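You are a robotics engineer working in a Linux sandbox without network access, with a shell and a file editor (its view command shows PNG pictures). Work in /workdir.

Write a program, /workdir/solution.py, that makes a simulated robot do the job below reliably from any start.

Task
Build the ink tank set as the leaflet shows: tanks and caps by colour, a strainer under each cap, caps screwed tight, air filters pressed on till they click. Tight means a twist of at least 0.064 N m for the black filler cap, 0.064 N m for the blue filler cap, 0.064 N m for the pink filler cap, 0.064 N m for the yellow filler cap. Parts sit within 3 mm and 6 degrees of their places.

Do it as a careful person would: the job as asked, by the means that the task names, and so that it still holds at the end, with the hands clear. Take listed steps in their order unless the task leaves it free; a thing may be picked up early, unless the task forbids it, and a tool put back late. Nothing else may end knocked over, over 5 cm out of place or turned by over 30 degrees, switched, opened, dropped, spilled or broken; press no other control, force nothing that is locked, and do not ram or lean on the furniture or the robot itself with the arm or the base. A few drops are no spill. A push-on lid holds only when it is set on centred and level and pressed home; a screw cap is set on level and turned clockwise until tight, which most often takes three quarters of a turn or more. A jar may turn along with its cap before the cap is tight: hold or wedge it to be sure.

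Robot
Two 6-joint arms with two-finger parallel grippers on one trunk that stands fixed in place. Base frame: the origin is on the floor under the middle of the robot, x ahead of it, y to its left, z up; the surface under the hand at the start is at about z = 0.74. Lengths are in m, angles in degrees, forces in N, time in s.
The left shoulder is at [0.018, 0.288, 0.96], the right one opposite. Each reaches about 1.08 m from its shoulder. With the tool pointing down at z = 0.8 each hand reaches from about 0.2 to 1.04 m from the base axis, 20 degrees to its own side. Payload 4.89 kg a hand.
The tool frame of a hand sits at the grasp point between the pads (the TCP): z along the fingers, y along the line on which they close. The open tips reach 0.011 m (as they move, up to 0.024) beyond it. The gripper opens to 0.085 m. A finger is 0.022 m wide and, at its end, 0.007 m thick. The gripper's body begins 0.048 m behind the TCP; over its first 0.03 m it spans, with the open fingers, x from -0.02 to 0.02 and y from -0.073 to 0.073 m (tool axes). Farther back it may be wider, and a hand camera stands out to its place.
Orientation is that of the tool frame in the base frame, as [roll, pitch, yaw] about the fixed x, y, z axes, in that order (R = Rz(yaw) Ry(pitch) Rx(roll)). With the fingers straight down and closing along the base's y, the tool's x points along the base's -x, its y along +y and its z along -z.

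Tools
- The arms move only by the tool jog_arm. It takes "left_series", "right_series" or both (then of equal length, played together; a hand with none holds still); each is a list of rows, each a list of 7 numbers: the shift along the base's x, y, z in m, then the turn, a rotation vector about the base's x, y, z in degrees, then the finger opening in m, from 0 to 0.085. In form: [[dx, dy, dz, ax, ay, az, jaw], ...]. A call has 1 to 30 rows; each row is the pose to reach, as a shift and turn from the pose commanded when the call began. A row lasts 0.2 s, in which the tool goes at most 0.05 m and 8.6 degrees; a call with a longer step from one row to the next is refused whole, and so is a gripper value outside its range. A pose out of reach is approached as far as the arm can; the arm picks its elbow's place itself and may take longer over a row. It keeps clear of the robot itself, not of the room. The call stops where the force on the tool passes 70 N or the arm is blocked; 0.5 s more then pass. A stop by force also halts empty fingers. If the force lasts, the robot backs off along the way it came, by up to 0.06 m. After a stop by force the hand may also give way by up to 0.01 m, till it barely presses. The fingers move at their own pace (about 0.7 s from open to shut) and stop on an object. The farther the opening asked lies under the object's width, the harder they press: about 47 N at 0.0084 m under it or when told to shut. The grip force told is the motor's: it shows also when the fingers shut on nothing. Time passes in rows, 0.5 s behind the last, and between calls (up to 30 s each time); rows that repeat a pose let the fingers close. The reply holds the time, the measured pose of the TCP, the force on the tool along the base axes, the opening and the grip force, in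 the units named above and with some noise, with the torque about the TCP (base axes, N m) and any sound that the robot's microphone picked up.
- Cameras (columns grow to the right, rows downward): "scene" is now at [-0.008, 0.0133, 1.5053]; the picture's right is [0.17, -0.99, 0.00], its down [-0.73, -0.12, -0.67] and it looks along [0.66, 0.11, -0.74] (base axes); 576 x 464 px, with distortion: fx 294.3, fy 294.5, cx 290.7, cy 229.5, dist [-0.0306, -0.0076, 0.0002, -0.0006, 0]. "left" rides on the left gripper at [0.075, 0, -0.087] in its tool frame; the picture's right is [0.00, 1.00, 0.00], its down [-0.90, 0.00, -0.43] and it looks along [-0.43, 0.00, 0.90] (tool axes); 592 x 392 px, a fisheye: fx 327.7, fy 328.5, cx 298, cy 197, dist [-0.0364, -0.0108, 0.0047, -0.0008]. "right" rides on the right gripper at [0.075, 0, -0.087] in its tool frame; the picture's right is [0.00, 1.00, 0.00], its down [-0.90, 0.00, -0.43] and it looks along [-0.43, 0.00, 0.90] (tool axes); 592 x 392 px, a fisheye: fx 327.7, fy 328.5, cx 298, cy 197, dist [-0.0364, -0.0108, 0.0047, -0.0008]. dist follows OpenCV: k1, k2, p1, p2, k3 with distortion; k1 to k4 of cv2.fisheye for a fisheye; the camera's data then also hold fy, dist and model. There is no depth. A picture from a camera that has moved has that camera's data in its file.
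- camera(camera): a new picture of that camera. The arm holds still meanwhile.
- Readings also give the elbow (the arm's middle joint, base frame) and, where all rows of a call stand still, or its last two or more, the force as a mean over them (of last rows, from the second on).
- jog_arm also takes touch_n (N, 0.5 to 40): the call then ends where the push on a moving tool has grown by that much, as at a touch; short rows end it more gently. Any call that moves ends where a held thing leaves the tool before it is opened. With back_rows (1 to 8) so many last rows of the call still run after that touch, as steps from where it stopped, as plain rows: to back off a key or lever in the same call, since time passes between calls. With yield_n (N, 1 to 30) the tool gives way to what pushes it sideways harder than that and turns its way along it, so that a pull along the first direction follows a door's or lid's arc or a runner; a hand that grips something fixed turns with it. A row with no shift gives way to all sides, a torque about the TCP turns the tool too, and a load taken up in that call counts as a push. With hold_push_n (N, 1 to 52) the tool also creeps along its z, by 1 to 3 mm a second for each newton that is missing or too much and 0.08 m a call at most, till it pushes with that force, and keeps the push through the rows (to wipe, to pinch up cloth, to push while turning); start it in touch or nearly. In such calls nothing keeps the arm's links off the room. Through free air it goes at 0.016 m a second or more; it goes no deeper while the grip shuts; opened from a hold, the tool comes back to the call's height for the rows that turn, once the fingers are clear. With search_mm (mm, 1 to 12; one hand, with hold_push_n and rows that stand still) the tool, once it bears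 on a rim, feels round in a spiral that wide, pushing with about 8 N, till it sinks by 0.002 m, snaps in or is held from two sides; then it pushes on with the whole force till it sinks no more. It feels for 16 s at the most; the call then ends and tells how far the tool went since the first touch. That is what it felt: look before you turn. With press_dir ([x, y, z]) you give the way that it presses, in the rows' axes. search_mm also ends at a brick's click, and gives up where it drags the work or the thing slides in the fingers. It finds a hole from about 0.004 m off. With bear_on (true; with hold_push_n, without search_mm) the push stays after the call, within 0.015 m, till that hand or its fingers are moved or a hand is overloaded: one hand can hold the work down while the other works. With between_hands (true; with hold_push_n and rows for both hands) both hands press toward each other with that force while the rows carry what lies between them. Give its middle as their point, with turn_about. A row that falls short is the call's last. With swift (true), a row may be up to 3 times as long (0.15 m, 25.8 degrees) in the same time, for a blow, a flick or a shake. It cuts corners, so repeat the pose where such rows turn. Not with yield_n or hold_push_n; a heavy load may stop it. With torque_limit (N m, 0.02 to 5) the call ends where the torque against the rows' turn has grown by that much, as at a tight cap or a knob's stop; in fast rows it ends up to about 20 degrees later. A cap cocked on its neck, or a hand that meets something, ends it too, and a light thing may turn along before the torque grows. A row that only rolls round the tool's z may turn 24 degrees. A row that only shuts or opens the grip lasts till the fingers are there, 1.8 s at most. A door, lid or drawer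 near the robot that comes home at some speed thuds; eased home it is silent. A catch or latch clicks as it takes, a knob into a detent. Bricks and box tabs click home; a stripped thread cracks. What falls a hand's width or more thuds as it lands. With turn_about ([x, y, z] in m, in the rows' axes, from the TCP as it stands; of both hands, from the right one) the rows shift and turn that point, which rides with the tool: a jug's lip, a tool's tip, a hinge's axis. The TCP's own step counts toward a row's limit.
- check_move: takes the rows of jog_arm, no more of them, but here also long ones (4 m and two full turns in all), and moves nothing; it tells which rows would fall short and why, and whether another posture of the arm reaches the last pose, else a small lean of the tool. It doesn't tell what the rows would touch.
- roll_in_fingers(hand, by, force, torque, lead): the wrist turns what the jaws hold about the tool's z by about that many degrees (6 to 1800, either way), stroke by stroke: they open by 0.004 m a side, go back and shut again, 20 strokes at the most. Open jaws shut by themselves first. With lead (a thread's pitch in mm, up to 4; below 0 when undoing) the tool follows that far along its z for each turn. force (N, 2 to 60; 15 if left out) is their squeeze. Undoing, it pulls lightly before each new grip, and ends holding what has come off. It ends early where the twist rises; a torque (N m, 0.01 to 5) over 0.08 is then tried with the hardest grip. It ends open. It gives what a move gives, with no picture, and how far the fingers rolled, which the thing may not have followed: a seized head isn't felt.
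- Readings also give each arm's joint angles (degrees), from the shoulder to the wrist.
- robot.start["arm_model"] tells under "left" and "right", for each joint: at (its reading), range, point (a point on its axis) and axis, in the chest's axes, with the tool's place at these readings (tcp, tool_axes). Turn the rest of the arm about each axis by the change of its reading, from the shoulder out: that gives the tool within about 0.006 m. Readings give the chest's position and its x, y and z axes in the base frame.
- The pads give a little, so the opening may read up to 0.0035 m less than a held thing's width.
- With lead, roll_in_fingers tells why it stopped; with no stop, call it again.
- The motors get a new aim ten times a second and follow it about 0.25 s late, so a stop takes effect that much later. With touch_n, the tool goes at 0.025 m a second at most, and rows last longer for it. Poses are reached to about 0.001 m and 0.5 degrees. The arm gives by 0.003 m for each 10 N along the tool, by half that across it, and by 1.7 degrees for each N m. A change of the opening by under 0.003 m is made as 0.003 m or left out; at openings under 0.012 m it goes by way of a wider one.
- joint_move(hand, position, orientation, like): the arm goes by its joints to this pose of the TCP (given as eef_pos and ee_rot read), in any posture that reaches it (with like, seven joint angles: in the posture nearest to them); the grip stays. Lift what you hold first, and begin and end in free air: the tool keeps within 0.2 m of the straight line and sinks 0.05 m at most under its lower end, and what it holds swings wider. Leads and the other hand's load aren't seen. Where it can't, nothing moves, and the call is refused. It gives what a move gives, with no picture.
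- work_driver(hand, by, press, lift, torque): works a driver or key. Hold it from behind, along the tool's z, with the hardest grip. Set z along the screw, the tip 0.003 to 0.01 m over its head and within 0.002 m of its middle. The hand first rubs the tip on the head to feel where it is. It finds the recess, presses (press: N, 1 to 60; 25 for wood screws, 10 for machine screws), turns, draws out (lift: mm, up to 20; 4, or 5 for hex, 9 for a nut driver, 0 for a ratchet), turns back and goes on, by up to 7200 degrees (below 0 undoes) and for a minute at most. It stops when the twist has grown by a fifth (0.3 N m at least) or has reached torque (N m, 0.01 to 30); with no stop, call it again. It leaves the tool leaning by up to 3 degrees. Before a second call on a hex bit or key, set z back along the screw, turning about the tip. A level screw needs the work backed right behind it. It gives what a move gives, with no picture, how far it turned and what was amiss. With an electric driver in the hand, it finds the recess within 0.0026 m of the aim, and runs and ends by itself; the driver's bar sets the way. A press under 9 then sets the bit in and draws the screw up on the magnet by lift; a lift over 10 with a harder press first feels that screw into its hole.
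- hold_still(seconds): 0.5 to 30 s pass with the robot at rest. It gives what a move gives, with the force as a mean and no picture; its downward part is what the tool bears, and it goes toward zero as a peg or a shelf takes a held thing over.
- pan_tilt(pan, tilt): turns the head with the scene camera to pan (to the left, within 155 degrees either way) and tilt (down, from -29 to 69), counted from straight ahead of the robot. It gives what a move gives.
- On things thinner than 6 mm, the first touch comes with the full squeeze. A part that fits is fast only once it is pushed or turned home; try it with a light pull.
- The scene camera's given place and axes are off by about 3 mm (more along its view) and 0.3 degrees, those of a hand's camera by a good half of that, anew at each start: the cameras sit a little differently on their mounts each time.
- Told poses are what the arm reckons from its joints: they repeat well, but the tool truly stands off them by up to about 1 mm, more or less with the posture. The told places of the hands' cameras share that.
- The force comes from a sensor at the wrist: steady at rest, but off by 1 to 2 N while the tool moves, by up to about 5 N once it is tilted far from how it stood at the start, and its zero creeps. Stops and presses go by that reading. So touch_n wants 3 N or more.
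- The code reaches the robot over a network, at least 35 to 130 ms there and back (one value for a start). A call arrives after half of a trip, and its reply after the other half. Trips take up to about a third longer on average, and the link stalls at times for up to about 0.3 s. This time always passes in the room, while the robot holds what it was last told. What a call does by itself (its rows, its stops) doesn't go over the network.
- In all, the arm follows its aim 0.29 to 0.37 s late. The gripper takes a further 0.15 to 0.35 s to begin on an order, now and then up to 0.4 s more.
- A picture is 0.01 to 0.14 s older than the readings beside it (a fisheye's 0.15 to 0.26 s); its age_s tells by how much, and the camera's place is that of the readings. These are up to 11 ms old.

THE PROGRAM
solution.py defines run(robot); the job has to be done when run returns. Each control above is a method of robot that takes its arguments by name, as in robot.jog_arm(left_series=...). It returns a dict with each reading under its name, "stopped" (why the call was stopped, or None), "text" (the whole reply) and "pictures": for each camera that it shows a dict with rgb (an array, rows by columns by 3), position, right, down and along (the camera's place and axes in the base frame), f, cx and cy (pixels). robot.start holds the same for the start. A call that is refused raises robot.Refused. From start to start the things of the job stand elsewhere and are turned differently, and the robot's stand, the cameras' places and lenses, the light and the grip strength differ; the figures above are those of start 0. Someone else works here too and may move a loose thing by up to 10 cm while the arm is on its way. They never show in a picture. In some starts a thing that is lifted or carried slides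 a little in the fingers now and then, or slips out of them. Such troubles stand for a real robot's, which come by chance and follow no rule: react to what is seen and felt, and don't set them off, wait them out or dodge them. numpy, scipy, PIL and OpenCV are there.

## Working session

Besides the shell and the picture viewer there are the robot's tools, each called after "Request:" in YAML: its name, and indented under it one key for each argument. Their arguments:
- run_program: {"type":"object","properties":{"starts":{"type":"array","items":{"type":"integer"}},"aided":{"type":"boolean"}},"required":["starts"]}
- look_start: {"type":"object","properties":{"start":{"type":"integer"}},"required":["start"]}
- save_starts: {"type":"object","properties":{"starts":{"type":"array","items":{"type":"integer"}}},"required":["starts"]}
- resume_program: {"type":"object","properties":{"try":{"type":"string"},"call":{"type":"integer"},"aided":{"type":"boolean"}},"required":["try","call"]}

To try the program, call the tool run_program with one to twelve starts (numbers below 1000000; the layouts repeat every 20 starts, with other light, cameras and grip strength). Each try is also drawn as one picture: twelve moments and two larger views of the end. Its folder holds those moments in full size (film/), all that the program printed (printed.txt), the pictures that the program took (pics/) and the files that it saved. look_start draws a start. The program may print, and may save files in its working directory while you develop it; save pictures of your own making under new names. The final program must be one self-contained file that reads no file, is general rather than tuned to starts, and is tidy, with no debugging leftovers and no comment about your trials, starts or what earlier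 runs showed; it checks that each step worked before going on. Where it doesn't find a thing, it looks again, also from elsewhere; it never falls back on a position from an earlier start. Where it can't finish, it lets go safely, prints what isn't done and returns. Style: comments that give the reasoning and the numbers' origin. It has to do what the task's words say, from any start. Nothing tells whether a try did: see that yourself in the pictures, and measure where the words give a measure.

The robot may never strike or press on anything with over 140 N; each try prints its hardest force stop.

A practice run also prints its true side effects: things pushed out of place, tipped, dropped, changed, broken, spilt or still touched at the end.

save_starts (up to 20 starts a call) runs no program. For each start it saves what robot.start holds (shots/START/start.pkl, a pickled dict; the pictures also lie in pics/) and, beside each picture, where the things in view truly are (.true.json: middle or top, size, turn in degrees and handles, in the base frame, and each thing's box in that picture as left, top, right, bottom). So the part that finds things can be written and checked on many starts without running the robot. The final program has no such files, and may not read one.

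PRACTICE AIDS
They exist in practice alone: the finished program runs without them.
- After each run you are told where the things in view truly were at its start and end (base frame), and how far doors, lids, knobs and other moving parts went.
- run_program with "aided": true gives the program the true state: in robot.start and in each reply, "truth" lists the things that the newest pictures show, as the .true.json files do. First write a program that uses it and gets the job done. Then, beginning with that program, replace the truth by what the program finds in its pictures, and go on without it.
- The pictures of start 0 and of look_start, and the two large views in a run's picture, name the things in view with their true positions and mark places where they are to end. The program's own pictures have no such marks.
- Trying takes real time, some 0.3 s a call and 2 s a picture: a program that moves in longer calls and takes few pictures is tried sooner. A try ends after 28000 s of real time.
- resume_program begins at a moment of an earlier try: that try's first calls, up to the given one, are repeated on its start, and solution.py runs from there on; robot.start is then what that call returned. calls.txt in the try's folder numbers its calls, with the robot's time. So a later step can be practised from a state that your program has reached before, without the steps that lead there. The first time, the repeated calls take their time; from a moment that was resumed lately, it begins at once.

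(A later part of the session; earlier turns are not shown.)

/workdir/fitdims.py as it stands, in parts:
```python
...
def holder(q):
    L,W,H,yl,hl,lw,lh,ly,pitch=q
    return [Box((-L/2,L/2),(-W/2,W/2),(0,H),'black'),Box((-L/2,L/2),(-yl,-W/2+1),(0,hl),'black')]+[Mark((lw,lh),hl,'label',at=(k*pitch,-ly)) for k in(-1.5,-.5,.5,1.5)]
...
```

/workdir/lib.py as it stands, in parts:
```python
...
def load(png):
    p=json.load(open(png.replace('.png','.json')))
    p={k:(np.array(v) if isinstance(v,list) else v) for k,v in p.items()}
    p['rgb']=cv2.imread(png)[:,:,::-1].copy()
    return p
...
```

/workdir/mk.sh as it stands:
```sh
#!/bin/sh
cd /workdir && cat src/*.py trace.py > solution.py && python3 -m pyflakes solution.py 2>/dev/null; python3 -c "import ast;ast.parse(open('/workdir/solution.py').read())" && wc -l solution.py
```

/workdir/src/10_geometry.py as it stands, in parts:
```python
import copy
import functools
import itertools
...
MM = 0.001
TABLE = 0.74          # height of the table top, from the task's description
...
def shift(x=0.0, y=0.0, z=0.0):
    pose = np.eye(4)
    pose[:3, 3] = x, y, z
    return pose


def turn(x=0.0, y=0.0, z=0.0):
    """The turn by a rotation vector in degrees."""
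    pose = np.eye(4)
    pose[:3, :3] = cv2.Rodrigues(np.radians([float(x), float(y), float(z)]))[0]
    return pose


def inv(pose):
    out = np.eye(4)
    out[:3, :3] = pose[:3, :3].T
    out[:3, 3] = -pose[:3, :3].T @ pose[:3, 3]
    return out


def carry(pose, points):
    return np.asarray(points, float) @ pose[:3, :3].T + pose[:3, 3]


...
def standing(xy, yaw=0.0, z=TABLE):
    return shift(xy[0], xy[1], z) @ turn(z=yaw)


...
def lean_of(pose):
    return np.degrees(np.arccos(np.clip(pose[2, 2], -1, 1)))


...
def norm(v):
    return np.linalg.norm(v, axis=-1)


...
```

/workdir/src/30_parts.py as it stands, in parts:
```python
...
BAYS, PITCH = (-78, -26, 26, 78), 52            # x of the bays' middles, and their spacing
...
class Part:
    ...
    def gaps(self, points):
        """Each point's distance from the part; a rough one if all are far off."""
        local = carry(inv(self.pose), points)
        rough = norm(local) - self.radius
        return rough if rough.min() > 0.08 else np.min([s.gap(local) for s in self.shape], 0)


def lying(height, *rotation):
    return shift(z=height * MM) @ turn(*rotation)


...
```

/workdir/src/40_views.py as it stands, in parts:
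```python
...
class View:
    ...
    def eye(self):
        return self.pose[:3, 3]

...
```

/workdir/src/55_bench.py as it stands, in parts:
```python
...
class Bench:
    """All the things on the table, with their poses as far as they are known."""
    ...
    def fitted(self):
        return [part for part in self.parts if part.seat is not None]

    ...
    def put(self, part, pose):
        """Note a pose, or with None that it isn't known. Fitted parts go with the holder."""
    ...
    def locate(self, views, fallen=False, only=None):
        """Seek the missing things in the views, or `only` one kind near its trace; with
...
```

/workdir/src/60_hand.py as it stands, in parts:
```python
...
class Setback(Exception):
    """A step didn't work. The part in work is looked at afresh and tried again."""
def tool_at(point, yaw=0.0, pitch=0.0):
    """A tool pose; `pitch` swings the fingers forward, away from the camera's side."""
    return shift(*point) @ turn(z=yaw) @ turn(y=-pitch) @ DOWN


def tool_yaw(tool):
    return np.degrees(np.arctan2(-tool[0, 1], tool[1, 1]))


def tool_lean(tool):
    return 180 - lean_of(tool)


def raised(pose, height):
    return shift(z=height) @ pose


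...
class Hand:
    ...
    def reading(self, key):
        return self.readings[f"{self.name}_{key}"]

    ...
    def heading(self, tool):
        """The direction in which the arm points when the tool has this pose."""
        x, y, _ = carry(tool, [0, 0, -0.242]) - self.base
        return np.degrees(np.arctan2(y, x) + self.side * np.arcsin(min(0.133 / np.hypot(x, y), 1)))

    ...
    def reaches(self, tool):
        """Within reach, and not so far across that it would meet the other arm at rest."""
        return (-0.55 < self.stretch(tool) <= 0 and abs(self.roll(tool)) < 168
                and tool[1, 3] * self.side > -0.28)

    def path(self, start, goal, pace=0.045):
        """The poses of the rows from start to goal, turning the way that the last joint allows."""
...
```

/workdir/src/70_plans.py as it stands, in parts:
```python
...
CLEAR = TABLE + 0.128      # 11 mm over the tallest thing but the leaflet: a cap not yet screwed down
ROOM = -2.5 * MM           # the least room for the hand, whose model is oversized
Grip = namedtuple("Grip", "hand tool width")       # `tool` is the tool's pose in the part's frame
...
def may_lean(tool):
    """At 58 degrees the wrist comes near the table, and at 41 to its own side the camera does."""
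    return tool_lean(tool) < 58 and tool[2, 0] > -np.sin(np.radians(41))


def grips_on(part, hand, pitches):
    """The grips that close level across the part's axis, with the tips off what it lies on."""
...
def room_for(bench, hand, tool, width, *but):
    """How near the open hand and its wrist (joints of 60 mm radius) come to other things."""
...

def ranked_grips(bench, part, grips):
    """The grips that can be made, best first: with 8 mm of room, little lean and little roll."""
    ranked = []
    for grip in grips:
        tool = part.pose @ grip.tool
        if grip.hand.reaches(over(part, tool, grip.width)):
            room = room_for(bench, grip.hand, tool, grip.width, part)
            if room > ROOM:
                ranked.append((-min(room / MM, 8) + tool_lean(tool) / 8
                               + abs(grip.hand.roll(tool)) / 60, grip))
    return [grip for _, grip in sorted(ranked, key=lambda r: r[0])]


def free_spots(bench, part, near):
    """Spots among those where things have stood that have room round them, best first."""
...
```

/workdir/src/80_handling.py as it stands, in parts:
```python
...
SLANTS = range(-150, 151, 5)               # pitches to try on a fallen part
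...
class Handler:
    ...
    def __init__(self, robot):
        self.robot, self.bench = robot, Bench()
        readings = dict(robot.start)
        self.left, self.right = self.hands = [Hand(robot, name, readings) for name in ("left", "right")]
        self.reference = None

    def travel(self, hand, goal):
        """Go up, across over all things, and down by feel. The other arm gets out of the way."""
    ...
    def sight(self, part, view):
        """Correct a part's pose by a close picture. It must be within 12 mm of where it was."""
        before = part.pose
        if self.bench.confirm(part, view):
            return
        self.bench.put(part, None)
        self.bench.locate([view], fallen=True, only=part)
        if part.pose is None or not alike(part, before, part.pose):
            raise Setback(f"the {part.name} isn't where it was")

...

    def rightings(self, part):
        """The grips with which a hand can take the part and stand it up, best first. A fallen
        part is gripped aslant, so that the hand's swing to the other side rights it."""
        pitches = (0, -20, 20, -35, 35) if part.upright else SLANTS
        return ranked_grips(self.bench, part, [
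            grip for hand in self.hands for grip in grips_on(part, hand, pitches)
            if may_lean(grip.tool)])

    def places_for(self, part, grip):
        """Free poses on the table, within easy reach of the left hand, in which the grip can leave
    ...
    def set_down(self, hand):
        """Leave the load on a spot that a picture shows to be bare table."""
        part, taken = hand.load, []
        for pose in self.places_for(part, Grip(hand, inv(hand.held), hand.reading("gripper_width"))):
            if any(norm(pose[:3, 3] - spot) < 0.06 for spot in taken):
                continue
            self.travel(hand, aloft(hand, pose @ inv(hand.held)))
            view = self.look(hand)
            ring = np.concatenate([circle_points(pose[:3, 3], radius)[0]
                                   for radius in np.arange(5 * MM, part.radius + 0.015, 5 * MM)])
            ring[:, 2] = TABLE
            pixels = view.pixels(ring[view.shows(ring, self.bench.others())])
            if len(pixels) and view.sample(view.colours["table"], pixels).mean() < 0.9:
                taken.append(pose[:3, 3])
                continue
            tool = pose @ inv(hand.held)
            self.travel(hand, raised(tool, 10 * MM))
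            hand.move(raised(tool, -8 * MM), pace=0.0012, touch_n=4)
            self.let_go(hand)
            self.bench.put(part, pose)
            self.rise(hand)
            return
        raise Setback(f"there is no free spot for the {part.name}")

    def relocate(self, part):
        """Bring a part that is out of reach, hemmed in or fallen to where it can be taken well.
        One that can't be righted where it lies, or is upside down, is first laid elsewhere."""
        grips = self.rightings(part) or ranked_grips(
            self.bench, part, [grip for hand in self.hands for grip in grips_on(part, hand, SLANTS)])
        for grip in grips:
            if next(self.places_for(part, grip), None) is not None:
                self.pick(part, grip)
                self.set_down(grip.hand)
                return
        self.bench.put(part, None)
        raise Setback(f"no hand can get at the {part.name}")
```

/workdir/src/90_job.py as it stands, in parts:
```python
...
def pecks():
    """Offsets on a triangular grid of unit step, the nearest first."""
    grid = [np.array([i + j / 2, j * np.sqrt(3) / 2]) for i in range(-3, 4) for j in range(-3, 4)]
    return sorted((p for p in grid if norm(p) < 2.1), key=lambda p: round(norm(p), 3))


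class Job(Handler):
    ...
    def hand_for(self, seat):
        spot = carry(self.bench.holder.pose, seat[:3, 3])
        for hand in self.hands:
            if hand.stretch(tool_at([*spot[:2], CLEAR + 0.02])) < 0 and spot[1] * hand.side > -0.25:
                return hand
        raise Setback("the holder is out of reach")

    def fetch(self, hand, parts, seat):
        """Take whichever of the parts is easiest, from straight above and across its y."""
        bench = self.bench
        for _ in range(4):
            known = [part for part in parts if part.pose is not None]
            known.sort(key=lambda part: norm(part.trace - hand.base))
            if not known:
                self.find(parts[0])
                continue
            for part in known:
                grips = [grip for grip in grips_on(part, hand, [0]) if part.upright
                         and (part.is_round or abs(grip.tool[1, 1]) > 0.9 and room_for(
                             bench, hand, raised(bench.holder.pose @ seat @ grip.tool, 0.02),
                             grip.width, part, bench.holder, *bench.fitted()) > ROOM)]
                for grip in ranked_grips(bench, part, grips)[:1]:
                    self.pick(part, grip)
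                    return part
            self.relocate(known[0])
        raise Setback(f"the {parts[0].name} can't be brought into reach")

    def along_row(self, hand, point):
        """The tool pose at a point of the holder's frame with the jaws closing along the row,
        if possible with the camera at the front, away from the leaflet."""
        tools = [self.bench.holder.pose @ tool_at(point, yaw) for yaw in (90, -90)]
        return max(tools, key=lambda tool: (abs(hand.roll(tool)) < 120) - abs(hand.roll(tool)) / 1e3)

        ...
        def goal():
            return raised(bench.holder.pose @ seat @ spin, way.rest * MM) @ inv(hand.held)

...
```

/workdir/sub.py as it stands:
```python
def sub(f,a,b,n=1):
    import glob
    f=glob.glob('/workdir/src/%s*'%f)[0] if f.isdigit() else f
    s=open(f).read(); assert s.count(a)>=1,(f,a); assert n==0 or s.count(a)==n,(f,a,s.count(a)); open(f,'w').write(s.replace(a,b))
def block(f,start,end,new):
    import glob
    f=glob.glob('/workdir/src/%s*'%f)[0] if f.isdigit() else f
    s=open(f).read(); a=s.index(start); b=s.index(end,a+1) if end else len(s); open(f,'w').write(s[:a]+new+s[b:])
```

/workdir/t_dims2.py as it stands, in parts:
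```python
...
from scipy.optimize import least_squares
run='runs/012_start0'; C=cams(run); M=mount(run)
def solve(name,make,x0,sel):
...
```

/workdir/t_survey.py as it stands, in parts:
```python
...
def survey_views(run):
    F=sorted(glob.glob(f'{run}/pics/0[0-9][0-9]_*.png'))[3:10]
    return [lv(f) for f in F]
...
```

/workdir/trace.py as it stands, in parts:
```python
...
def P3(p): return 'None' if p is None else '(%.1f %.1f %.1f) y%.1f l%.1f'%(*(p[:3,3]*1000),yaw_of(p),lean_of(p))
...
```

```bash
cd /workdir && export OMP_NUM_THREADS=1 OPENBLAS_NUM_THREADS=1 && python3 - <<'E'
from sub import sub, block
sub('90','''        self.travel(hand, raised(goal(), (way.entry + 4) * MM))
        offsets = pecks()
        for _ in range(len(offsets)):
            target = shift(*offsets.pop(0) * way.play * MM) @ goal()
            start = raised(target, (way.entry + 3) * MM)
            if norm(hand.aim[:3, 3] - start[:3, 3]) > 1.5 * MM:
''','''        self.travel(hand, raised(goal(), (way.entry + 4) * MM))
        offsets = pecks()
        for count in range(len(offsets)):
            target = shift(*offsets.pop(0) * way.play * MM) @ goal()
            if count:
                start = raised(target, (way.entry + 3) * MM)
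''')
block('70','def free_spots','def aloft','''def free_spots(bench, part, hand):
    """Up to 20 spots, among those where things have stood, that the hand reaches easily: first
    those with 8 cm of room round them that are near the holder."""
    stood = np.array(bench.seen_at)
    grid = np.stack(np.meshgrid(*[np.arange(low, high, 0.02) for low, high
                                  in zip(stood.min(0), stood.max(0))]), -1).reshape(-1, 2)
    grid = grid[Delaunay(stood).find_simplex(grid) >= 0]
    room = bench.gaps(np.c_[grid, np.full(len(grid), TABLE + 3 * MM)], part)
    room -= norm(part.corners[:, :2]).max()
    spots = []
    for k in np.argsort(0.15 * norm(grid - bench.holder.trace[:2]) - np.minimum(room, 0.08)):
        x, y = grid[k]
        if room[k] > 15 * MM and y > -0.15 and hand.reaches(tool_at([x + 0.03, y, CLEAR])) \\
                and all(norm(grid[k] - spot) > 0.035 for spot in spots):
            spots.append(grid[k])
    return spots[:20]


''')
block('80','''    def places_for(''','''    def set_down(''','''    def places_for(self, part, grip):
        """Free poses on the table in which the grip can leave the part for the left hand: upright,
        or else lying so that it can be righted from there."""
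        bench, hand = self.bench, grip.hand
        spins = (-tool_yaw(grip.tool), 180 - tool_yaw(grip.tool)) if part.is_round else (0,)
        sideways = [rest @ turn(z=spin) for rest in part.rests if 45 < lean_of(rest) < 135
                    for spin in spins]
        for rest in [np.eye(4)] + sideways:
            tool = rest @ grip.tool
            if not may_lean(tool, 3) or abs(tool[2, 1]) > 0.2:
                continue
            for spot in free_spots(bench, part, self.left):
                for swing in (0, 180, 90, -90):
                    yaw = hand.heading(tool_at([*spot, CLEAR])) + swing - tool_yaw(tool)
                    there = copy.copy(part)
                    there.pose = standing(spot, yaw) @ rest
                    if room_for(bench, hand, there.pose @ grip.tool, grip.width, part) > 2 * MM \\
                            and bench.gaps(carry(there.pose, part.corners), part).min() > 15 * MM \\
                            and (there.upright or self.rightings(there)):
                        yield there.pose
                        break

''')
sub('70','''def may_lean(tool):''','''def may_lean(tool, slack=0):''')
sub('70','''    return tool_lean(tool) < 58 and tool[2, 0] > -np.sin(np.radians(41))''','''    return tool_lean(tool) < 58 + slack and tool[2, 0] > -np.sin(np.radians(41 + slack))''')
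E
cat > t_plan.py <<'E'
from t_survey import *
import pickle,types,os
def bench_for(s):
    run={0:'012_start0'}.get(s) or ('010_start%d'%s if s<30 else '014_start%d'%s)
    f='v/bench%d.pkl'%s
    if not os.path.exists(f):
        b=Bench(); b.locate(survey_views('runs/'+run)); pickle.dump([p.pose for p in b.parts],open(f,'wb'))
    b=Bench()
    for p,q in zip(b.parts,pickle.load(open(f,'rb'))):
        b.put(p,q)
        if q is not None: b.seen_at.append(q[:2,3])
    return b
class Sim(Job):
    def pick(self,part,grip):
        self.log.append('%s%.0f/%.0f'%(grip.hand.name[0],tool_lean(part.pose@grip.tool),room_for(self.bench,grip.hand,part.pose@grip.tool,grip.width,part)*1000)); self.g=grip; self.p=part
    def set_down(self,hand):
        pose=next(self.places_for(self.p,self.g)); self.bench.put(self.p,pose); self.log.append('>%.0f(%.0f)'%(lean_of(pose),tool_lean(pose@self.g.tool)))
    def find(self,part): raise Setback('lost')
rng=np.random.default_rng(int(sys.argv[1])); start=pickle.load(open('shots/0/start.pkl','rb'))
bad=0;n=0
for s in map(int,sys.argv[2:]):
  for k in range(14):
    j=Sim(types.SimpleNamespace(start=start)); b=j.bench=bench_for(s); j.log=[]
    steps=list(j.steps()); m=rng.choice([0,1,2,3,4,5,6,8,9,11,13,16])
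    for parts,bay in steps[:m]:
        p=[q for q in parts if q.seat is None][0]; p.seat=shift((0 if bay is None else BAYS[bay])*MM,*np.array(p.way.seat)*MM)
    b.put(b.holder,b.holder.pose)
    parts,bay=steps[m]; p=[q for q in parts if q.seat is None][0]; seat=shift((0 if bay is None else BAYS[bay])*MM,*np.array(p.way.seat)*MM)
    for _ in range(500):
        r=p.rests[rng.integers(1,len(p.rests))] if rng.random()<0.8 else np.eye(4)
        a=rng.uniform(0,7); pose=standing(p.trace[:2]+rng.uniform(0,.11)*np.array([np.cos(a),np.sin(a)]),rng.uniform(0,360))@r
        pts=carry(pose,np.r_[p.corners,p.corners/2+p.corners.mean(0)/2])
        if b.gaps(pts,p).min()>0.008 and pose[0,3]<0.93: break
    b.put(p,pose); t0=time.time(); n+=1
    try: j.fetch(j.hand_for(seat),[p],seat); res='ok'
    except Setback as e: res='FAIL '+str(e); bad+=1
    if res!='ok' or len(j.log)>3 or time.time()-t0>8: print(s,p.name,P3(pose),' '.join(j.log),res,'%.0fs'%(time.time()-t0),flush=True)
print(bad,n)
E
(timeout 560 python3 t_plan.py 1 20 21 22 23 30 > v/o1.txt 2>&1 &); timeout 560 python3 t_plan.py 2 24 26 27 28 31 > v/o2.txt 2>&1; sleep 10; cat v/o1.txt v/o2.txt
```

```text
20 strainer (633.3 -173.8 765.0) yaw 9.92 lean 180.00  FAIL no hand can get at the strainer 2s
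20 blue tank (500.3 405.0 758.0) yaw -13.80 lean 90.00 l0/76 >90(0) l35/9 >0(55) l0/40 ok 1s
20 air filter (690.1 -372.1 760.0) yaw 101.48 lean 180.00 r30/83 >90(60) l35/-2 >0(55) l0/9 ok 2s
20 strainer (731.1 -234.7 765.0) yaw 54.19 lean 180.00  FAIL no hand can get at the strainer 2s
20 strainer (732.3 -217.0 765.0) yaw -122.27 lean 180.00  FAIL no hand can get at the strainer 2s
21 pink tank (448.4 494.6 768.0) yaw -98.89 lean 90.00 l10/95 >90(10) r35/25 >0(55) r0/20 >0(0) r0/20 >0(0) FAIL the pink tank can't be brought into reach 1s
21 pink tank (419.5 557.3 768.0) yaw -120.61 lean 90.00 l10/137 >90(10) r35/25 >0(55) r0/20 >0(0) r0/20 >0(0) FAIL the pink tank can't be brought into reach 1s
21 strainer (770.6 -191.7 765.0) yaw 131.40 lean 180.00  FAIL no hand can get at the strainer 1s
21 cover plate (689.1 499.1 740.0) yaw 144.59 lean 0.00  FAIL no hand can get at the cover plate 0s
21 pink tank (430.3 518.2 768.0) yaw 142.40 lean 90.00 l10/103 >90(10) r35/25 >0(55) l0/18 ok 1s
22 pink cap (440.9 -87.8 764.6) yaw -178.63 lean 180.00 l30/33 >90(60) l35/27 >0(55) l0/27 ok 3s
22 black tank (548.7 524.2 768.0) yaw 109.26 lean 90.00 l50/32 >0(40) l0/47 >0(0) l0/47 >0(0) l0/47 >0(0) FAIL the black tank can't be brought into reach 1s
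22 pink tank (417.7 793.6 740.0) yaw -141.95 lean 0.00 l0/229 >0(0) l0/40 >0(0) l0/40 >0(0) l0/40 >0(0) FAIL the pink tank can't be brought into reach 1s
22 blue tank (452.7 370.9 758.0) yaw 80.10 lean 90.00 l35/55 >0(55) l0/40 >0(0) l0/38 ok 0s
22 black tank (573.3 573.6 758.0) yaw 51.84 lean 90.00 l50/81 >0(40) r0/59 >0(0) l0/45 ok 0s
22 strainer (710.3 -376.8 765.0) yaw 8.14 lean 180.00  FAIL no hand can get at the strainer 1s
23 black cap (816.1 73.9 754.5) yaw 93.73 lean 90.00 r5/3 >90(5) l50/12 >0(40) l0/14 ok 1s
23 pink tank (633.3 608.1 768.0) yaw 49.62 lean 90.00 l0/73 >90(0) l35/27 >0(55) l0/45 >0(0) l0/45 >0(0) FAIL the pink tank can't be brought into reach 1s
23 blue tank (683.6 409.4 758.0) yaw -152.51 lean 90.00 l35/103 >0(55) l0/45 >0(0) l0/45 >0(0) l0/45 >0(0) FAIL the blue tank can't be brought into reach 1s
23 yellow tank (718.5 548.9 768.0) yaw -91.46 lean 90.00 l35/22 >0(55) l0/45 >0(0) l0/45 >0(0) l0/45 >0(0) FAIL the yellow tank can't be brought into reach 1s
23 blue tank (603.7 375.7 768.0) yaw 172.45 lean 90.00 l35/16 >0(55) l0/45 >0(0) l0/45 >0(0) l0/45 >0(0) FAIL the blue tank can't be brought into reach 1s
23 pink tank (632.1 577.2 768.0) yaw -31.43 lean 90.00 l50/122 >0(40) l0/45 >0(0) l0/45 >0(0) l0/45 >0(0) FAIL the pink tank can't be brought into reach 1s
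23 pink tank (629.9 649.9 768.0) yaw 135.47 lean 90.00 l50/106 >0(40) l0/45 >0(0) l0/45 >0(0) l0/45 >0(0) FAIL the pink tank can't be brought into reach 1s
23 yellow tank (706.5 468.1 758.0) yaw -132.36 lean 90.00 l50/18 >0(40) l0/45 >0(0) l0/45 >0(0) l0/45 >0(0) FAIL the yellow tank can't be brought into reach 1s
23 air filter (692.4 -172.2 760.0) yaw -164.41 lean 180.00 l30/90 >90(60) r35/3 >0(55) l0/61 ok 3s
23 black tank (725.6 549.0 758.0) yaw -60.11 lean 90.00 l15/10 >90(15) l35/53 >0(55) l0/46 >0(0) l0/44 ok 1s
30 pink cap (552.2 116.0 754.5) yaw 81.34 lean 90.00 r0/33 >90(0) r35/22 >0(55) l0/51 ok 2s
30 blue tank (582.0 495.4 768.0) yaw 63.22 lean 90.00 l35/28 >0(55) l0/14 >0(0) l0/14 >0(0) l0/14 >0(0) FAIL the blue tank can't be brought into reach 1s
30 strainer (808.5 330.1 765.0) yaw -59.75 lean 180.00  FAIL no hand can get at the strainer 1s
30 black tank (591.6 637.5 758.0) yaw 178.77 lean 90.00 l30/-1 >90(30) r35/19 >0(55) l0/34 >0(0) l0/61 ok 1s
30 strainer (818.1 76.2 746.3) yaw -17.87 lean 78.00 l12/1 >78(12) l38/21 >0(40) l0/23 ok 1s
30 air filter (669.6 107.6 760.0) yaw -126.10 lean 180.00 l30/15 >90(60) l35/23 >0(55) l0/22 ok 4s
30 air filter (686.3 121.3 760.0) yaw 102.79 lean 180.00 l30/20 >90(60) l35/23 >0(55) l0/22 ok 4s
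19 70
24 air filter (658.0 -56.4 760.0) yaw -143.96 lean 180.00 r30/9 >90(60) l40/0 >0(50) l0/37 ok 3s
24 strainer (663.3 -181.3 765.0) yaw -146.36 lean 180.00  FAIL no hand can get at the strainer 2s
24 strainer (703.2 -109.6 765.0) yaw 61.84 lean 180.00  FAIL no hand can get at the strainer 2s
24 strainer (903.7 -156.1 765.0) yaw -178.55 lean 180.00  FAIL no hand can get at the strainer 1s
26 yellow tank (591.2 290.5 768.0) yaw 164.42 lean 90.00 r0/11 >90(0) r35/2 >0(55) l0/41 >0(0) l0/39 ok 2s
26 black tank (448.3 460.4 768.0) yaw -63.35 lean 90.00 l10/89 >90(10) l35/26 >0(55) l0/46 ok 1s
26 strainer (823.4 -67.3 765.0) yaw 1.15 lean 180.00  FAIL no hand can get at the strainer 2s
26 black tank (540.6 487.2 768.0) yaw 167.61 lean 90.00 l0/15 >90(0) l35/26 >0(55) l0/46 >0(0) l0/46 >0(0) FAIL the black tank can't be brought into reach 1s
26 black cap (534.2 -120.4 764.6) yaw -14.21 lean 180.00 r30/8 >90(60) l35/82 >0(55) l0/25 ok 3s
26 strainer (682.9 -436.0 765.0) yaw 55.26 lean 180.00  FAIL no hand can get at the strainer 1s
26 pink tank (568.1 588.9 768.0) yaw -94.72 lean 90.00 l0/159 >90(0) l35/26 >0(55) l0/25 ok 1s
27 strainer (797.3 -172.2 746.3) yaw -61.44 lean 78.00 r23/63 >78(23) r23/9 >78(23) r23/9 >78(23) r23/9 >78(23) FAIL the strainer can't be brought into reach 3s
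27 strainer (854.0 -234.4 746.3) yaw -33.05 lean 78.00 r2/80 >78(2) r23/9 >78(23) r23/9 >78(23) r23/9 >78(23) FAIL the strainer can't be brought into reach 5s
27 air filter (558.5 12.4 760.0) yaw -91.73 lean 180.00 r30/79 >90(60) r35/47 >0(55) l0/37 ok 4s
27 strainer (831.9 -50.4 765.0) yaw 101.93 lean 180.00  FAIL no hand can get at the strainer 1s
27 pink tank (546.7 520.6 768.0) yaw 95.48 lean 90.00 l0/100 >90(0) r35/5 >0(55) l0/11 ok 1s
27 black tank (534.6 470.6 768.0) yaw 83.30 lean 90.00 l50/29 >0(40) l0/52 >0(0) l0/38 ok 0s
27 blue tank (532.3 323.8 758.0) yaw 54.27 lean 90.00 l50/25 >0(40) l0/8 >0(0) l0/8 >0(0) l0/8 >0(0) FAIL the blue tank can't be brought into reach 1s
27 strainer (651.4 8.3 765.0) yaw -170.51 lean 180.00  FAIL no hand can get at the strainer 3s
27 air filter (597.0 13.5 760.0) yaw -127.75 lean 180.00 l30/39 >90(60) l35/17 >0(55) l0/27 ok 6s
27 blue tank (533.5 301.9 740.0) yaw 92.54 lean 0.00 l0/51 >0(0) l0/8 >0(0) l0/8 >0(0) l0/8 >0(0) FAIL the blue tank can't be brought into reach 1s
27 pink tank (498.4 677.2 768.0) yaw 164.54 lean 90.00 l50/131 >0(40) l0/8 >0(0) l0/8 >0(0) l0/8 >0(0) FAIL the pink tank can't be brought into reach 1s
27 pink tank (523.8 678.4 768.0) yaw 21.16 lean 90.00 l35/62 >0(55) l0/8 >0(0) l0/8 >0(0) l0/8 >0(0) FAIL the pink tank can't be brought into reach 1s
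27 strainer (819.9 -101.8 765.0) yaw 64.89 lean 180.00  FAIL no hand can get at the strainer 1s
28 strainer (778.1 -130.1 765.0) yaw -46.72 lean 180.00  FAIL no hand can get at the strainer 2s
31 pink tank (643.5 752.4 758.0) yaw 8.93 lean 90.00 l35/87 >0(55) l0/61 >0(0) l0/59 ok 0s
31 strainer (576.3 90.1 765.0) yaw -135.25 lean 180.00  FAIL no hand can get at the strainer 3s
31 strainer (638.7 48.5 765.0) yaw 163.40 lean 180.00  FAIL no hand can get at the strainer 3s
31 blue tank (466.1 294.1 768.0) yaw 30.90 lean 90.00 l0/83 >90(0) r35/25 >0(55) l0/24 >0(0) l0/61 >0(0) FAIL the blue tank can't be brought into reach 1s
31 blue tank (511.6 308.9 768.0) yaw -105.29 lean 90.00 l0/64 >90(0) r35/25 >0(55) l0/24 >0(0) l0/59 ok 1s
31 air filter (666.0 73.0 760.0) yaw 72.27 lean 180.00 l30/50 >90(60) l35/16 >0(55) l0/25 ok 4s
31 yellow tank (635.2 435.4 768.0) yaw 29.92 lean 90.00 l0/-1 >90(0) l50/7 >0(40) l0/59 ok 1s
19 70
```

```bash
cd /workdir && export OMP_NUM_THREADS=1 OPENBLAS_NUM_THREADS=1 && python3 - <<'E'
from sub import sub, block
sub('10','import copy\n','')
sub('70','def ranked_grips(bench, part, grips):','def ranked_grips(bench, part, grips, least=ROOM):')
sub('70','            if room > ROOM:','            if room > least:')
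sub('80','''        self.reference = None

''','''        self.reference = None       # the load's pose in the tool's frame, as the camera sees it
        self.errand = None          # the hand that is to fit the next part, and that part's goal

''')
block('80','''    def rightings(''','''    def set_down(''','''    def takings(self, part, least=ROOM):
        """The grips that will do for the errand, best first: from straight above, across the
        part's y, and with room for the hand at the goal as well."""
        bench, (hand, goal) = self.bench, self.errand
        return ranked_grips(bench, part, [
            grip for grip in grips_on(part, hand, [0]) if part.upright and (
                part.is_round or abs(grip.tool[1, 1]) > 0.9
                and room_for(bench, hand, raised(goal @ grip.tool, 0.02), grip.width,
                             part, bench.holder, *bench.fitted()) > ROOM)], least)

    def rightings(self, part, least=ROOM):
        """The grips with which either hand can take the part and stand it up, best first. A fallen
        part is gripped aslant, so that the hand's swing to the other side rights it."""
        pitches = (0, -20, 20, -35, 35) if part.upright else SLANTS
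        return ranked_grips(self.bench, part, [
            grip for hand in self.hands for grip in grips_on(part, hand, pitches)
            if may_lean(grip.tool)], least)

    def usable_at(self, part, pose):
        """Whether the next grip would have room to spare if the part lay there."""
        before, part.pose = part.pose, pose
        grips = (self.takings if part.upright else self.rightings)(part, 4 * MM)
        part.pose = before
        return bool(grips)

    def places_for(self, part, grip, upright, slack=0, usable=True):
        """Free poses on the table in which the grip can leave the part, upright or on its side."""
        bench, hand, rests = self.bench, grip.hand, [np.eye(4)]
        if not upright and part.is_round:
            rests = [lying(norm(part.corners[:, :2]).max() / MM, 0, 90, 0)
                     @ turn(z=spin - tool_yaw(grip.tool)) for spin in (0, 180)]
        elif not upright:
            rests = [rest for rest in part.rests if lean_of(rest) > 45]
        for rest in rests:
            tool = rest @ grip.tool
            if not may_lean(tool, slack) or abs(tool[2, 1]) > 0.2:
                continue
            for spot in free_spots(bench, part, self.errand[0]):
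                for swing in (0, 90, -90, 45, -45, 135, -135):
                    yaw = hand.heading(tool_at([*spot, CLEAR])) + swing - tool_yaw(tool)
                    pose = standing(spot, yaw) @ rest
                    if room_for(bench, hand, pose @ grip.tool, grip.width, part) > 4 * MM \\
                            and bench.gaps(carry(pose, part.corners), part).min() > 15 * MM \\
                            and (not usable or self.usable_at(part, pose)):
                        yield pose
                        break

''')
sub('80','''        for pose in self.places_for(part, Grip(hand, inv(hand.held), hand.reading("gripper_width"))):''','''        grip = Grip(hand, inv(hand.held), hand.reading("gripper_width"))
        for pose in itertools.chain(*[self.places_for(part, grip, upright, 4, usable)
                                      for usable in (True, False) for upright in (True, False)]):''')
block('80','''        grips = self.rightings(part) or''','''        self.bench.put(part, None)
        raise Setback(f"no hand''','''        for upright in (True, False):
            grips = self.rightings(part) if upright else ranked_grips(self.bench, part, [
                grip for hand in self.hands for grip in grips_on(part, hand, SLANTS)])
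            for grip in grips:
                if next(self.places_for(part, grip, upright), None) is not None:
                    self.pick(part, grip)
                    self.set_down(grip.hand)
                    return
''')
sub('70','''        if room[k] > 15 * MM and y > -0.15 and hand''','''        if room[k] > 15 * MM and y * hand.side > -0.15 and hand''')
block('90','''    def fetch(''','''    def along_row(''','''    def fetch(self, hand, parts, seat):
        """Take whichever of the parts is easiest."""
        self.errand = hand, self.bench.holder.pose @ seat
        for _ in range(5):
            known = [part for part in parts if part.pose is not None]
            known.sort(key=lambda part: (not part.upright, norm(part.trace - hand.base)))
            if not known:
                self.find(parts[0])
                continue
            for part in known:
                for grip in self.takings(part)[:1]:
                    self.pick(part, grip)
                    return part
            self.relocate(known[0])
        raise Setback(f"the {parts[0].name} can't be brought into reach")

''')
sub('t_plan.py',"pose=next(self.places_for(self.p,self.g));","pose=next(itertools.chain(*[self.places_for(self.p,self.g,u,4) for u in (True,False)]));")
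sub('t_plan.py',"len(j.log)>3 or","len(j.log)>5 or")
E
(timeout 560 python3 t_plan.py 1 20 21 22 23 30 25 33 > v/o1.txt 2>&1 &); timeout 560 python3 t_plan.py 2 24 26 27 28 31 29 32 > v/o2.txt 2>&1; sleep 10; cat v/o1.txt v/o2.txt
```

```text
21 cover plate (689.1 499.1 740.0) yaw 144.59 lean 0.00  FAIL no hand can get at the cover plate 0s
30 cover plate (739.2 484.7 740.0) yaw -95.99 lean 0.00  FAIL no hand can get at the cover plate 0s
33 cover plate (759.6 627.8 740.0) yaw -31.23 lean 0.00  FAIL no hand can get at the cover plate 0s
33 air filter (643.3 -102.2 748.6) yaw 103.60 lean 90.00  FAIL no hand can get at the air filter 1s
4 98
29 black tank (588.2 439.3 768.0) yaw -54.54 lean 90.00  FAIL no hand can get at the black tank 0s
1 98
```

```bash
cd /workdir && ./mk.sh
```

```text
1805 solution.py
```

Request:
run_program:
  starts: [34,35,36,37,38,39,40,41,42,43,44,45]

```text
start 34: the program ran to its end; ended at 1110 s after 551 calls; force stops 0; side effects: none; picture: runs/015_start34/film.png
truly, at the start (base frame, m): tank holder middle [0.728, 0.233, 0.754], turned 148.0 degrees; black ink tank middle [0.591, 0.48, 0.786], turned 174.0 degrees; ink strainer middle [0.881, 0.126, 0.752], turned -13.0 degrees; blue ink tank middle [0.614, 0.398, 0.786], turned -88.0 degrees; ink strainer middle [0.771, 0.009, 0.752], turned -58.0 degrees; pink ink tank middle [0.64, 0.641, 0.786], turned -154.0 degrees; ink strainer middle [0.944, -0.124, 0.752], turned -11.0 degrees; yellow ink tank middle [0.708, 0.463, 0.786], turned 158.0 degrees; ink strainer middle [0.958, -0.184, 0.752], turned 134.0 degrees; tank cover plate middle [0.826, 0.526, 0.754], turned -69.0 degrees; black filler cap middle [0.636, 0.104, 0.752], turned 33.0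 degrees; air filter middle [0.699, 0.057, 0.75], turned 15.0 degrees; blue filler cap middle [0.704, -0.09, 0.752], turned -46.0 degrees; air filter middle [0.706, 0.0, 0.75], turned -132.0 degrees; pink filler cap middle [0.66, -0.014, 0.752], turned 73.0 degrees; yellow filler cap middle [0.676, -0.155, 0.752], turned -55.0 degrees
truly, at the end (base frame, m): tank holder middle [0.729, 0.233, 0.754], turned 148.0 degrees; black ink tank middle [0.791, 0.184, 0.794], turned 148.0 degrees; blue ink tank middle [0.746, 0.212, 0.794], turned 147.0 degrees; pink ink tank middle [0.703, 0.239, 0.794], turned 148.0 degrees; yellow ink tank middle [0.658, 0.267, 0.794], turned 148.0 degrees; tank cover plate middle [0.724, 0.226, 0.82], turned 148.0 degrees; black filler cap middle [0.797, 0.194, 0.838], turned 104.0 degrees; air filter middle [0.781, 0.169, 0.834], turned 88.0 degrees; blue filler cap middle [0.752, 0.221, 0.838], turned 42.0 degrees; air filter middle [0.737, 0.197, 0.834], turned -43.0 degrees; pink filler cap middle [0.709, 0.249, 0.838], turned 169.0 degrees; air filter middle [0.649, 0.252, 0.834], turned -84.0 degrees; yellow filler cap middle [0.664, 0.276, 0.838], turned 38.0 degrees; air filter middle [0.693, 0.224, 0.834], turned 13.0 degrees
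<view_set r1534
    fit confirm<sight<view_set 0.82/842 [-0.21 -0.15 -0.26 -0.06  0.1   0.04] (725.6 226.2 739.7) y148.1 l0.1
    fit insert 0.85/20 [ 0.34  0.35 -0.    0.    0.    0.  ] (659.0 267.3 748.0) y148.1 l0.0
  #535 r1535 t1085 l travel<insert n2  -> (648.9 251.7 900.2) y57.9 l0.2 F[-0.8 -0.5 -0.2] Tz-0.040 w17.6/10.2 g24 
  #536 r1537 t1087 l travel<insert n8 {'touch_n': 6} -> (648.9 251.5 866.4) y57.8 l0.2 F[-0.8  0.3  0.7] Tz-0.010 w17.6/10.2 g26 
  #537 r1543 t1090 l insert n13 {'touch_n': 4} -> (649.1 251.7 857.2) y58.4 l0.2 F[-0.4  0.   0.8] Tz-0.010 w17.6/10.2 g25 ['stopped in row 11 (left hand']
  #538 r1546 t1092 l set_jaw<let_go<insert n3  -> (649.1 251.7 857.2) y58.4 l0.2 F[-0.4  0.1  0.2] Tz-0.010 w29.1/29.6 g0 
  #539 r1547 t1093 l rise<insert n2  -> (648.9 251.7 892.0) y58.4 l0.2 F[ 0.1 -0.7 -1.1] Tz-0.040 w29.1/29.6 g0 
>> feel ['left', '', ''] cpu 118
  #540 r1548 t1094 l travel<feel<click n2  -> (649.8 252.3 892.2) y57.8 l0.3 F[-0.3  0.4  0.2] Tz-0.030 w0.0/0.0 g30 
  #541 r1549 t1096 l travel<feel<click n4 {'touch_n': 6} -> (649.5 252.2 878.0) y57.9 l0.2 F[0.  0.1 0.4] Tz-0.010 w0.0/0.0 g30 
  #542 r1554 t1099 l feel<click n12 {'touch_n': 4} -> (649.8 252.0 869.0) y57.9 l0.2 F[-0.6 -0.6  1.2] Tz-0.010 w0.0/0.0 g30 ['stopped in row 11 (left hand']
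  #543 r1561 t1100 l feel<click n5 {'hold_push_n': 18} -> (650.3 251.7 868.4) y57.9 l0.5 F[-2.  -0.7 17.3] Tz-0.010 w0.0/0.0 g30 
  #544 r1568 t1102 l feel<click n5 {'hold_push_n': 28} -> (650.4 251.4 867.1) y57.9 l0.3 F[-4.5 -0.1 28.7] Tz0.020 w0.0/0.0 g30 ['heard: snap']
  #545 r1571 t1103 l rise<feel<click n2  -> (649.2 251.9 888.0) y57.8 l0.1 F[-0.2  0.  -0.1] Tz-0.050 w0.0/0.0 g30 
  #546 r1572 t1104 l rise<feel<click n1  -> (651.5 252.1 892.4) y57.8 l0.2 F[-0.4  0.1 -0.2] Tz-0.010 w0.0/0.0 g30 
    height -0.9
>> inspect ['left', 'air filter'] cpu 118
  #547 r1573 t1106 l travel<view_set<inspect n4  -> (660.3 269.4 891.8) y58.4 l0.2 F[-0.2 -0.1 -0.3] Tz-0.030 w0.0/0.0 g30 
  #548 l cam look<look<view_set r1574
    fit confirm<sight<view_set 0.83/958 [ 0.33  0.22 -0.56  0.11 -0.03  0.11] (725.2 226.2 739.4) y148.2 l0.1
    fit inspect 0.99/77 [-0.26 -0.08 -0.04 -0.15 -0.08  0.  ] (649.1 251.9 824.0) y148.2 l0.2
>> free_hands [] cpu 119
  #549 r1576 t1109 l withdraw n11  -> (470.3 600.0 1080.4) y0.2 l0.1 F[-0.3  0.   0.3] Tz-0.050 w0.0/0.0 g30 
  #550 r1577 t1110 r withdraw n2  -> (469.8 -600.2 1079.6) y-0.2 l0.2 F[0.3 0.9 0.3] Tz0.000 w29.1/29.3 g0 
END real 1577 cpu 119 calls 550

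start 35: the program ran to its end; ended at 1083 s after 544 calls; force stops 0; side effects: none; picture: runs/015_start35/film.png
truly, at the start (base frame, m): tank holder middle [0.723, 0.192, 0.754], turned -169.0 degrees; black ink tank middle [0.514, 0.438, 0.786], turned -24.0 degrees; ink strainer middle [0.783, 0.021, 0.752], turned -108.0 degrees; blue ink tank middle [0.629, 0.326, 0.786], turned 99.0 degrees; ink strainer middle [0.846, -0.085, 0.752], turned -22.0 degrees; pink ink tank middle [0.735, 0.533, 0.786], turned 121.0 degrees; ink strainer middle [0.873, -0.13, 0.752], turned -7.0 degrees; yellow ink tank middle [0.592, 0.415, 0.786], turned -100.0 degrees; ink strainer middle [0.719, -0.096, 0.752], turned -71.0 degrees; tank cover plate middle [0.853, 0.455, 0.754], turned -80.0 degrees; black filler cap middle [0.568, -0.183, 0.752], turned -165.0 degrees; air filter middle [0.7, -0.045, 0.75], turned 45.0 degrees; blue filler cap middle [0.646, -0.257, 0.752], turned 45.0 degrees; air filter middle [0.668, -0.103, 0.75], turned 19.0 degrees; pink filler cap middle [0.52, 0.079, 0.752], turned 142.0 degrees; air filter middle [0.666, -0.171, 0.75], turned -29.0 degrees
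truly, at the end (base frame, m): tank holder middle [0.723, 0.192, 0.754], turned -169.0 degrees; black ink tank middle [0.802, 0.198, 0.794], turned -169.0 degrees; blue ink tank middle [0.75, 0.188, 0.794], turned -170.0 degrees; pink ink tank middle [0.7, 0.178, 0.794], turned -169.0 degrees; yellow ink tank middle [0.648, 0.169, 0.794], turned -169.0 degrees; tank cover plate middle [0.725, 0.183, 0.82], turned -169.0 degrees; black filler cap middle [0.8, 0.209, 0.838], turned 161.0 degrees; air filter middle [0.805, 0.181, 0.834], turned -4.0 degrees; blue filler cap middle [0.748, 0.199, 0.838], turned 11.0 degrees; air filter middle [0.754, 0.171, 0.834], turned -30.0 degrees; pink filler cap middle [0.698, 0.189, 0.838], turned 93.0 degrees; air filter middle [0.703, 0.161, 0.834], turned -78.0 degrees; yellow filler cap middle [0.646, 0.18, 0.838], turned 1.0 degrees; air filter middle [0.652, 0.151, 0.834], turned -51.0 degrees
7 (left hand)']
  #525 l cam look<look<insert r1520
  #526 r1522 t1056 l insert n3  -> (650.7 149.9 866.2) y-79.3 l0.1 F[ 0.2  0.8 -0.5] Tz-0.030 w17.2/10.2 g25 
  #527 r1526 t1058 l insert n12 {'touch_n': 4} -> (650.5 149.8 863.0) y-79.3 l0.1 F[0.4 0.7 1.3] Tz-0.020 w17.2/10.2 g24 ['stopped in row 6 (left hand)']
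  #528 l cam look<look<insert r1527
  #529 r1529 t1060 l insert n3  -> (651.1 152.1 866.5) y-79.3 l0.2 F[-0.4  0.  -0.2] Tz0.010 w17.2/10.2 g25 
  #530 r1536 t1062 l insert n12 {'touch_n': 4} -> (651.7 151.9 857.3) y-79.3 l0.1 F[0.3 0.8 0.2] Tz0.000 w17.2/10.2 g25 ['stopped in row 10 (left hand']
  #531 r1540 t1064 l set_jaw<let_go<insert n3  -> (651.7 152.0 857.2) y-79.3 l0.2 F[ 0.3  1.1 -0.1] Tz0.000 w29.0/29.2 g0 
  #532 r1540 t1065 l rise<insert n2  -> (651.0 152.3 892.0) y-79.3 l0.2 F[-0.1  0.7 -0.9] Tz-0.010 w29.0/29.2 g0 
>> feel ['left', '', ''] cpu 89
  #533 r1541 t1067 l travel<feel<click n2  -> (650.9 152.2 892.2) y-79.3 l0.2 F[ 0.4  0.4 -0.5] Tz-0.010 w0.0/0.0 g29 
  #534 r1542 t1068 l travel<feel<click n4 {'touch_n': 6} -> (652.2 151.4 877.8) y-79.3 l0.2 F[0.3 0.6 0.4] Tz-0.010 w0.0/0.0 g29 
  #535 r1546 t1071 l feel<click n12 {'touch_n': 4} -> (652.1 151.1 869.5) y-79.3 l0.2 F[-0.2  1.   1. ] Tz0.000 w0.0/0.0 g29 ['stopped in row 11 (left hand']
  #536 r1552 t1073 l feel<click n5 {'hold_push_n': 18} -> (652.7 151.1 868.9) y-79.3 l0.2 F[-0.9  0.3 17.3] Tz-0.010 w0.0/0.0 g29 
  #537 r1558 t1074 l feel<click n5 {'hold_push_n': 28} -> (652.9 150.8 867.9) y-79.2 l0.4 F[-2.3  0.2 27.8] Tz0.010 w0.0/0.0 g29 ['heard: snap']
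  #538 r1561 t1076 l rise<feel<click n2  -> (651.8 151.4 886.9) y-79.3 l0.1 F[ 0.1  0.8 -0.1] Tz-0.020 w0.0/0.0 g28 
  #539 r1562 t1076 l rise<feel<click n1  -> (651.7 151.7 891.9) y-79.3 l0.2 F[ 0.5  0.8 -0.4] Tz-0.020 w0.0/0.0 g29 
    height -0.1
>> inspect ['left', 'air filter'] cpu 89
  #540 r1563 t1078 l travel<view_set<inspect n4  -> (655.1 132.4 891.9) y-79.2 l0.4 F[0.3 0.9 0.2] Tz-0.010 w0.0/0.0 g28 
  #541 l cam look<look<view_set r1564
    fit confirm<sight<view_set 0.83/1211 [-0.02 -0.08 -0.07  0.12  0.09 -0.05] (725.1 183.3 739.9) y-169.3 l0.1
    fit inspect 0.99/70 [ 0.17 -0.21 -0.   -0.06  0.08  0.  ] (651.7 151.9 824.0) y-169.3 l0.1
>> free_hands [] cpu 89
  #542 r1567 t1082 l withdraw n13  -> (469.6 600.2 1080.4) y0.1 l0.3 F[ 0.1 -0.2 -0.1] Tz-0.010 w0.0/0.0 g28 
  #543 r1567 t1083 r withdraw n2  -> (469.6 -599.4 1079.8) y0.0 l0.1 F[ 0.6 -0.4  1. ] Tz-0.040 w29.0/29.5 g0 
END real 1567 cpu 89 calls 543

start 36: the program ran to its end; ended at 1218 s after 585 calls; force stops 0; side effects: none; picture: runs/015_start36/film.png
truly, at the start (base frame, m): tank holder middle [0.619, 0.179, 0.754], turned -1.0 degrees; black ink tank middle [0.518, 0.4, 0.786], turned -26.0 degrees; ink strainer middle [0.757, 0.055, 0.752], turned -93.0 degrees; blue ink tank middle [0.602, 0.322, 0.786], turned 89.0 degrees; ink strainer middle [0.708, -0.146, 0.753], turned -178.0 degrees; pink ink tank middle [0.676, 0.613, 0.786], turned 168.0 degrees; ink strainer middle [0.779, -0.192, 0.752], turned 161.0 degrees; yellow ink tank middle [0.661, 0.436, 0.786], turned 87.0 degrees; ink strainer middle [0.843, -0.289, 0.752], turned -102.0 degrees; tank cover plate middle [0.778, 0.416, 0.754], turned -94.0 degrees; black filler cap middle [0.511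, -0.151, 0.752], turned -126.0 degrees; air filter middle [0.498, 0.012, 0.75], turned 13.0 degrees; blue filler cap middle [0.516, -0.291, 0.752], turned 83.0 degrees; air filter middle [0.529, -0.236, 0.75], turned 20.0 degrees; pink filler cap middle [0.482, -0.066, 0.752], turned -20.0 degrees; air filter middle [0.59, -0.246, 0.75], turned -75.0 degrees
truly, at the end (base frame, m): tank holder middle [0.62, 0.178, 0.754], turned -1.0 degrees; black ink tank middle [0.542, 0.188, 0.794], turned -1.0 degrees; blue ink tank middle [0.594, 0.188, 0.794], turned -1.0 degrees; pink ink tank middle [0.646, 0.187, 0.794], turned -1.0 degrees; yellow ink tank middle [0.698, 0.186, 0.794], turned -1.0 degrees; tank cover plate middle [0.62, 0.187, 0.82], turned -1.0 degrees; black filler cap middle [0.542, 0.177, 0.838], turned -166.0 degrees; air filter middle [0.542, 0.206, 0.834], turned -47.0 degrees; blue filler cap middle [0.594, 0.177, 0.838], turned 7.0 degrees; air filter middle [0.594, 0.206, 0.834], turned -26.0 degrees; pink filler cap middle [0.646, 0.176, 0.838], turned -67.0 degrees; air filter middle [0.646, 0.205, 0.834], turned -121.0 degrees; yellow filler cap middle [0.698, 0.175, 0.838], turned 43.0 degrees; air filter middle [0.698, 0.204, 0.834], turned 151.0 degrees
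.3  1.7  0.5] Tz0.020 w17.1/10.2 g31 
  #567 r1623 t1190 l insert n12 {'touch_n': 4} -> (697.8 203.3 862.7) y-90.8 l0.2 F[0.  1.3 1.7] Tz0.020 w17.1/10.2 g30 ['stopped in row 7 (left hand)']
  #568 l cam look<look<insert r1624
  #569 r1626 t1192 l insert n3  -> (698.5 204.4 866.5) y-90.8 l0.2 F[-0.2  1.3  0.9] Tz0.010 w17.1/10.2 g31 
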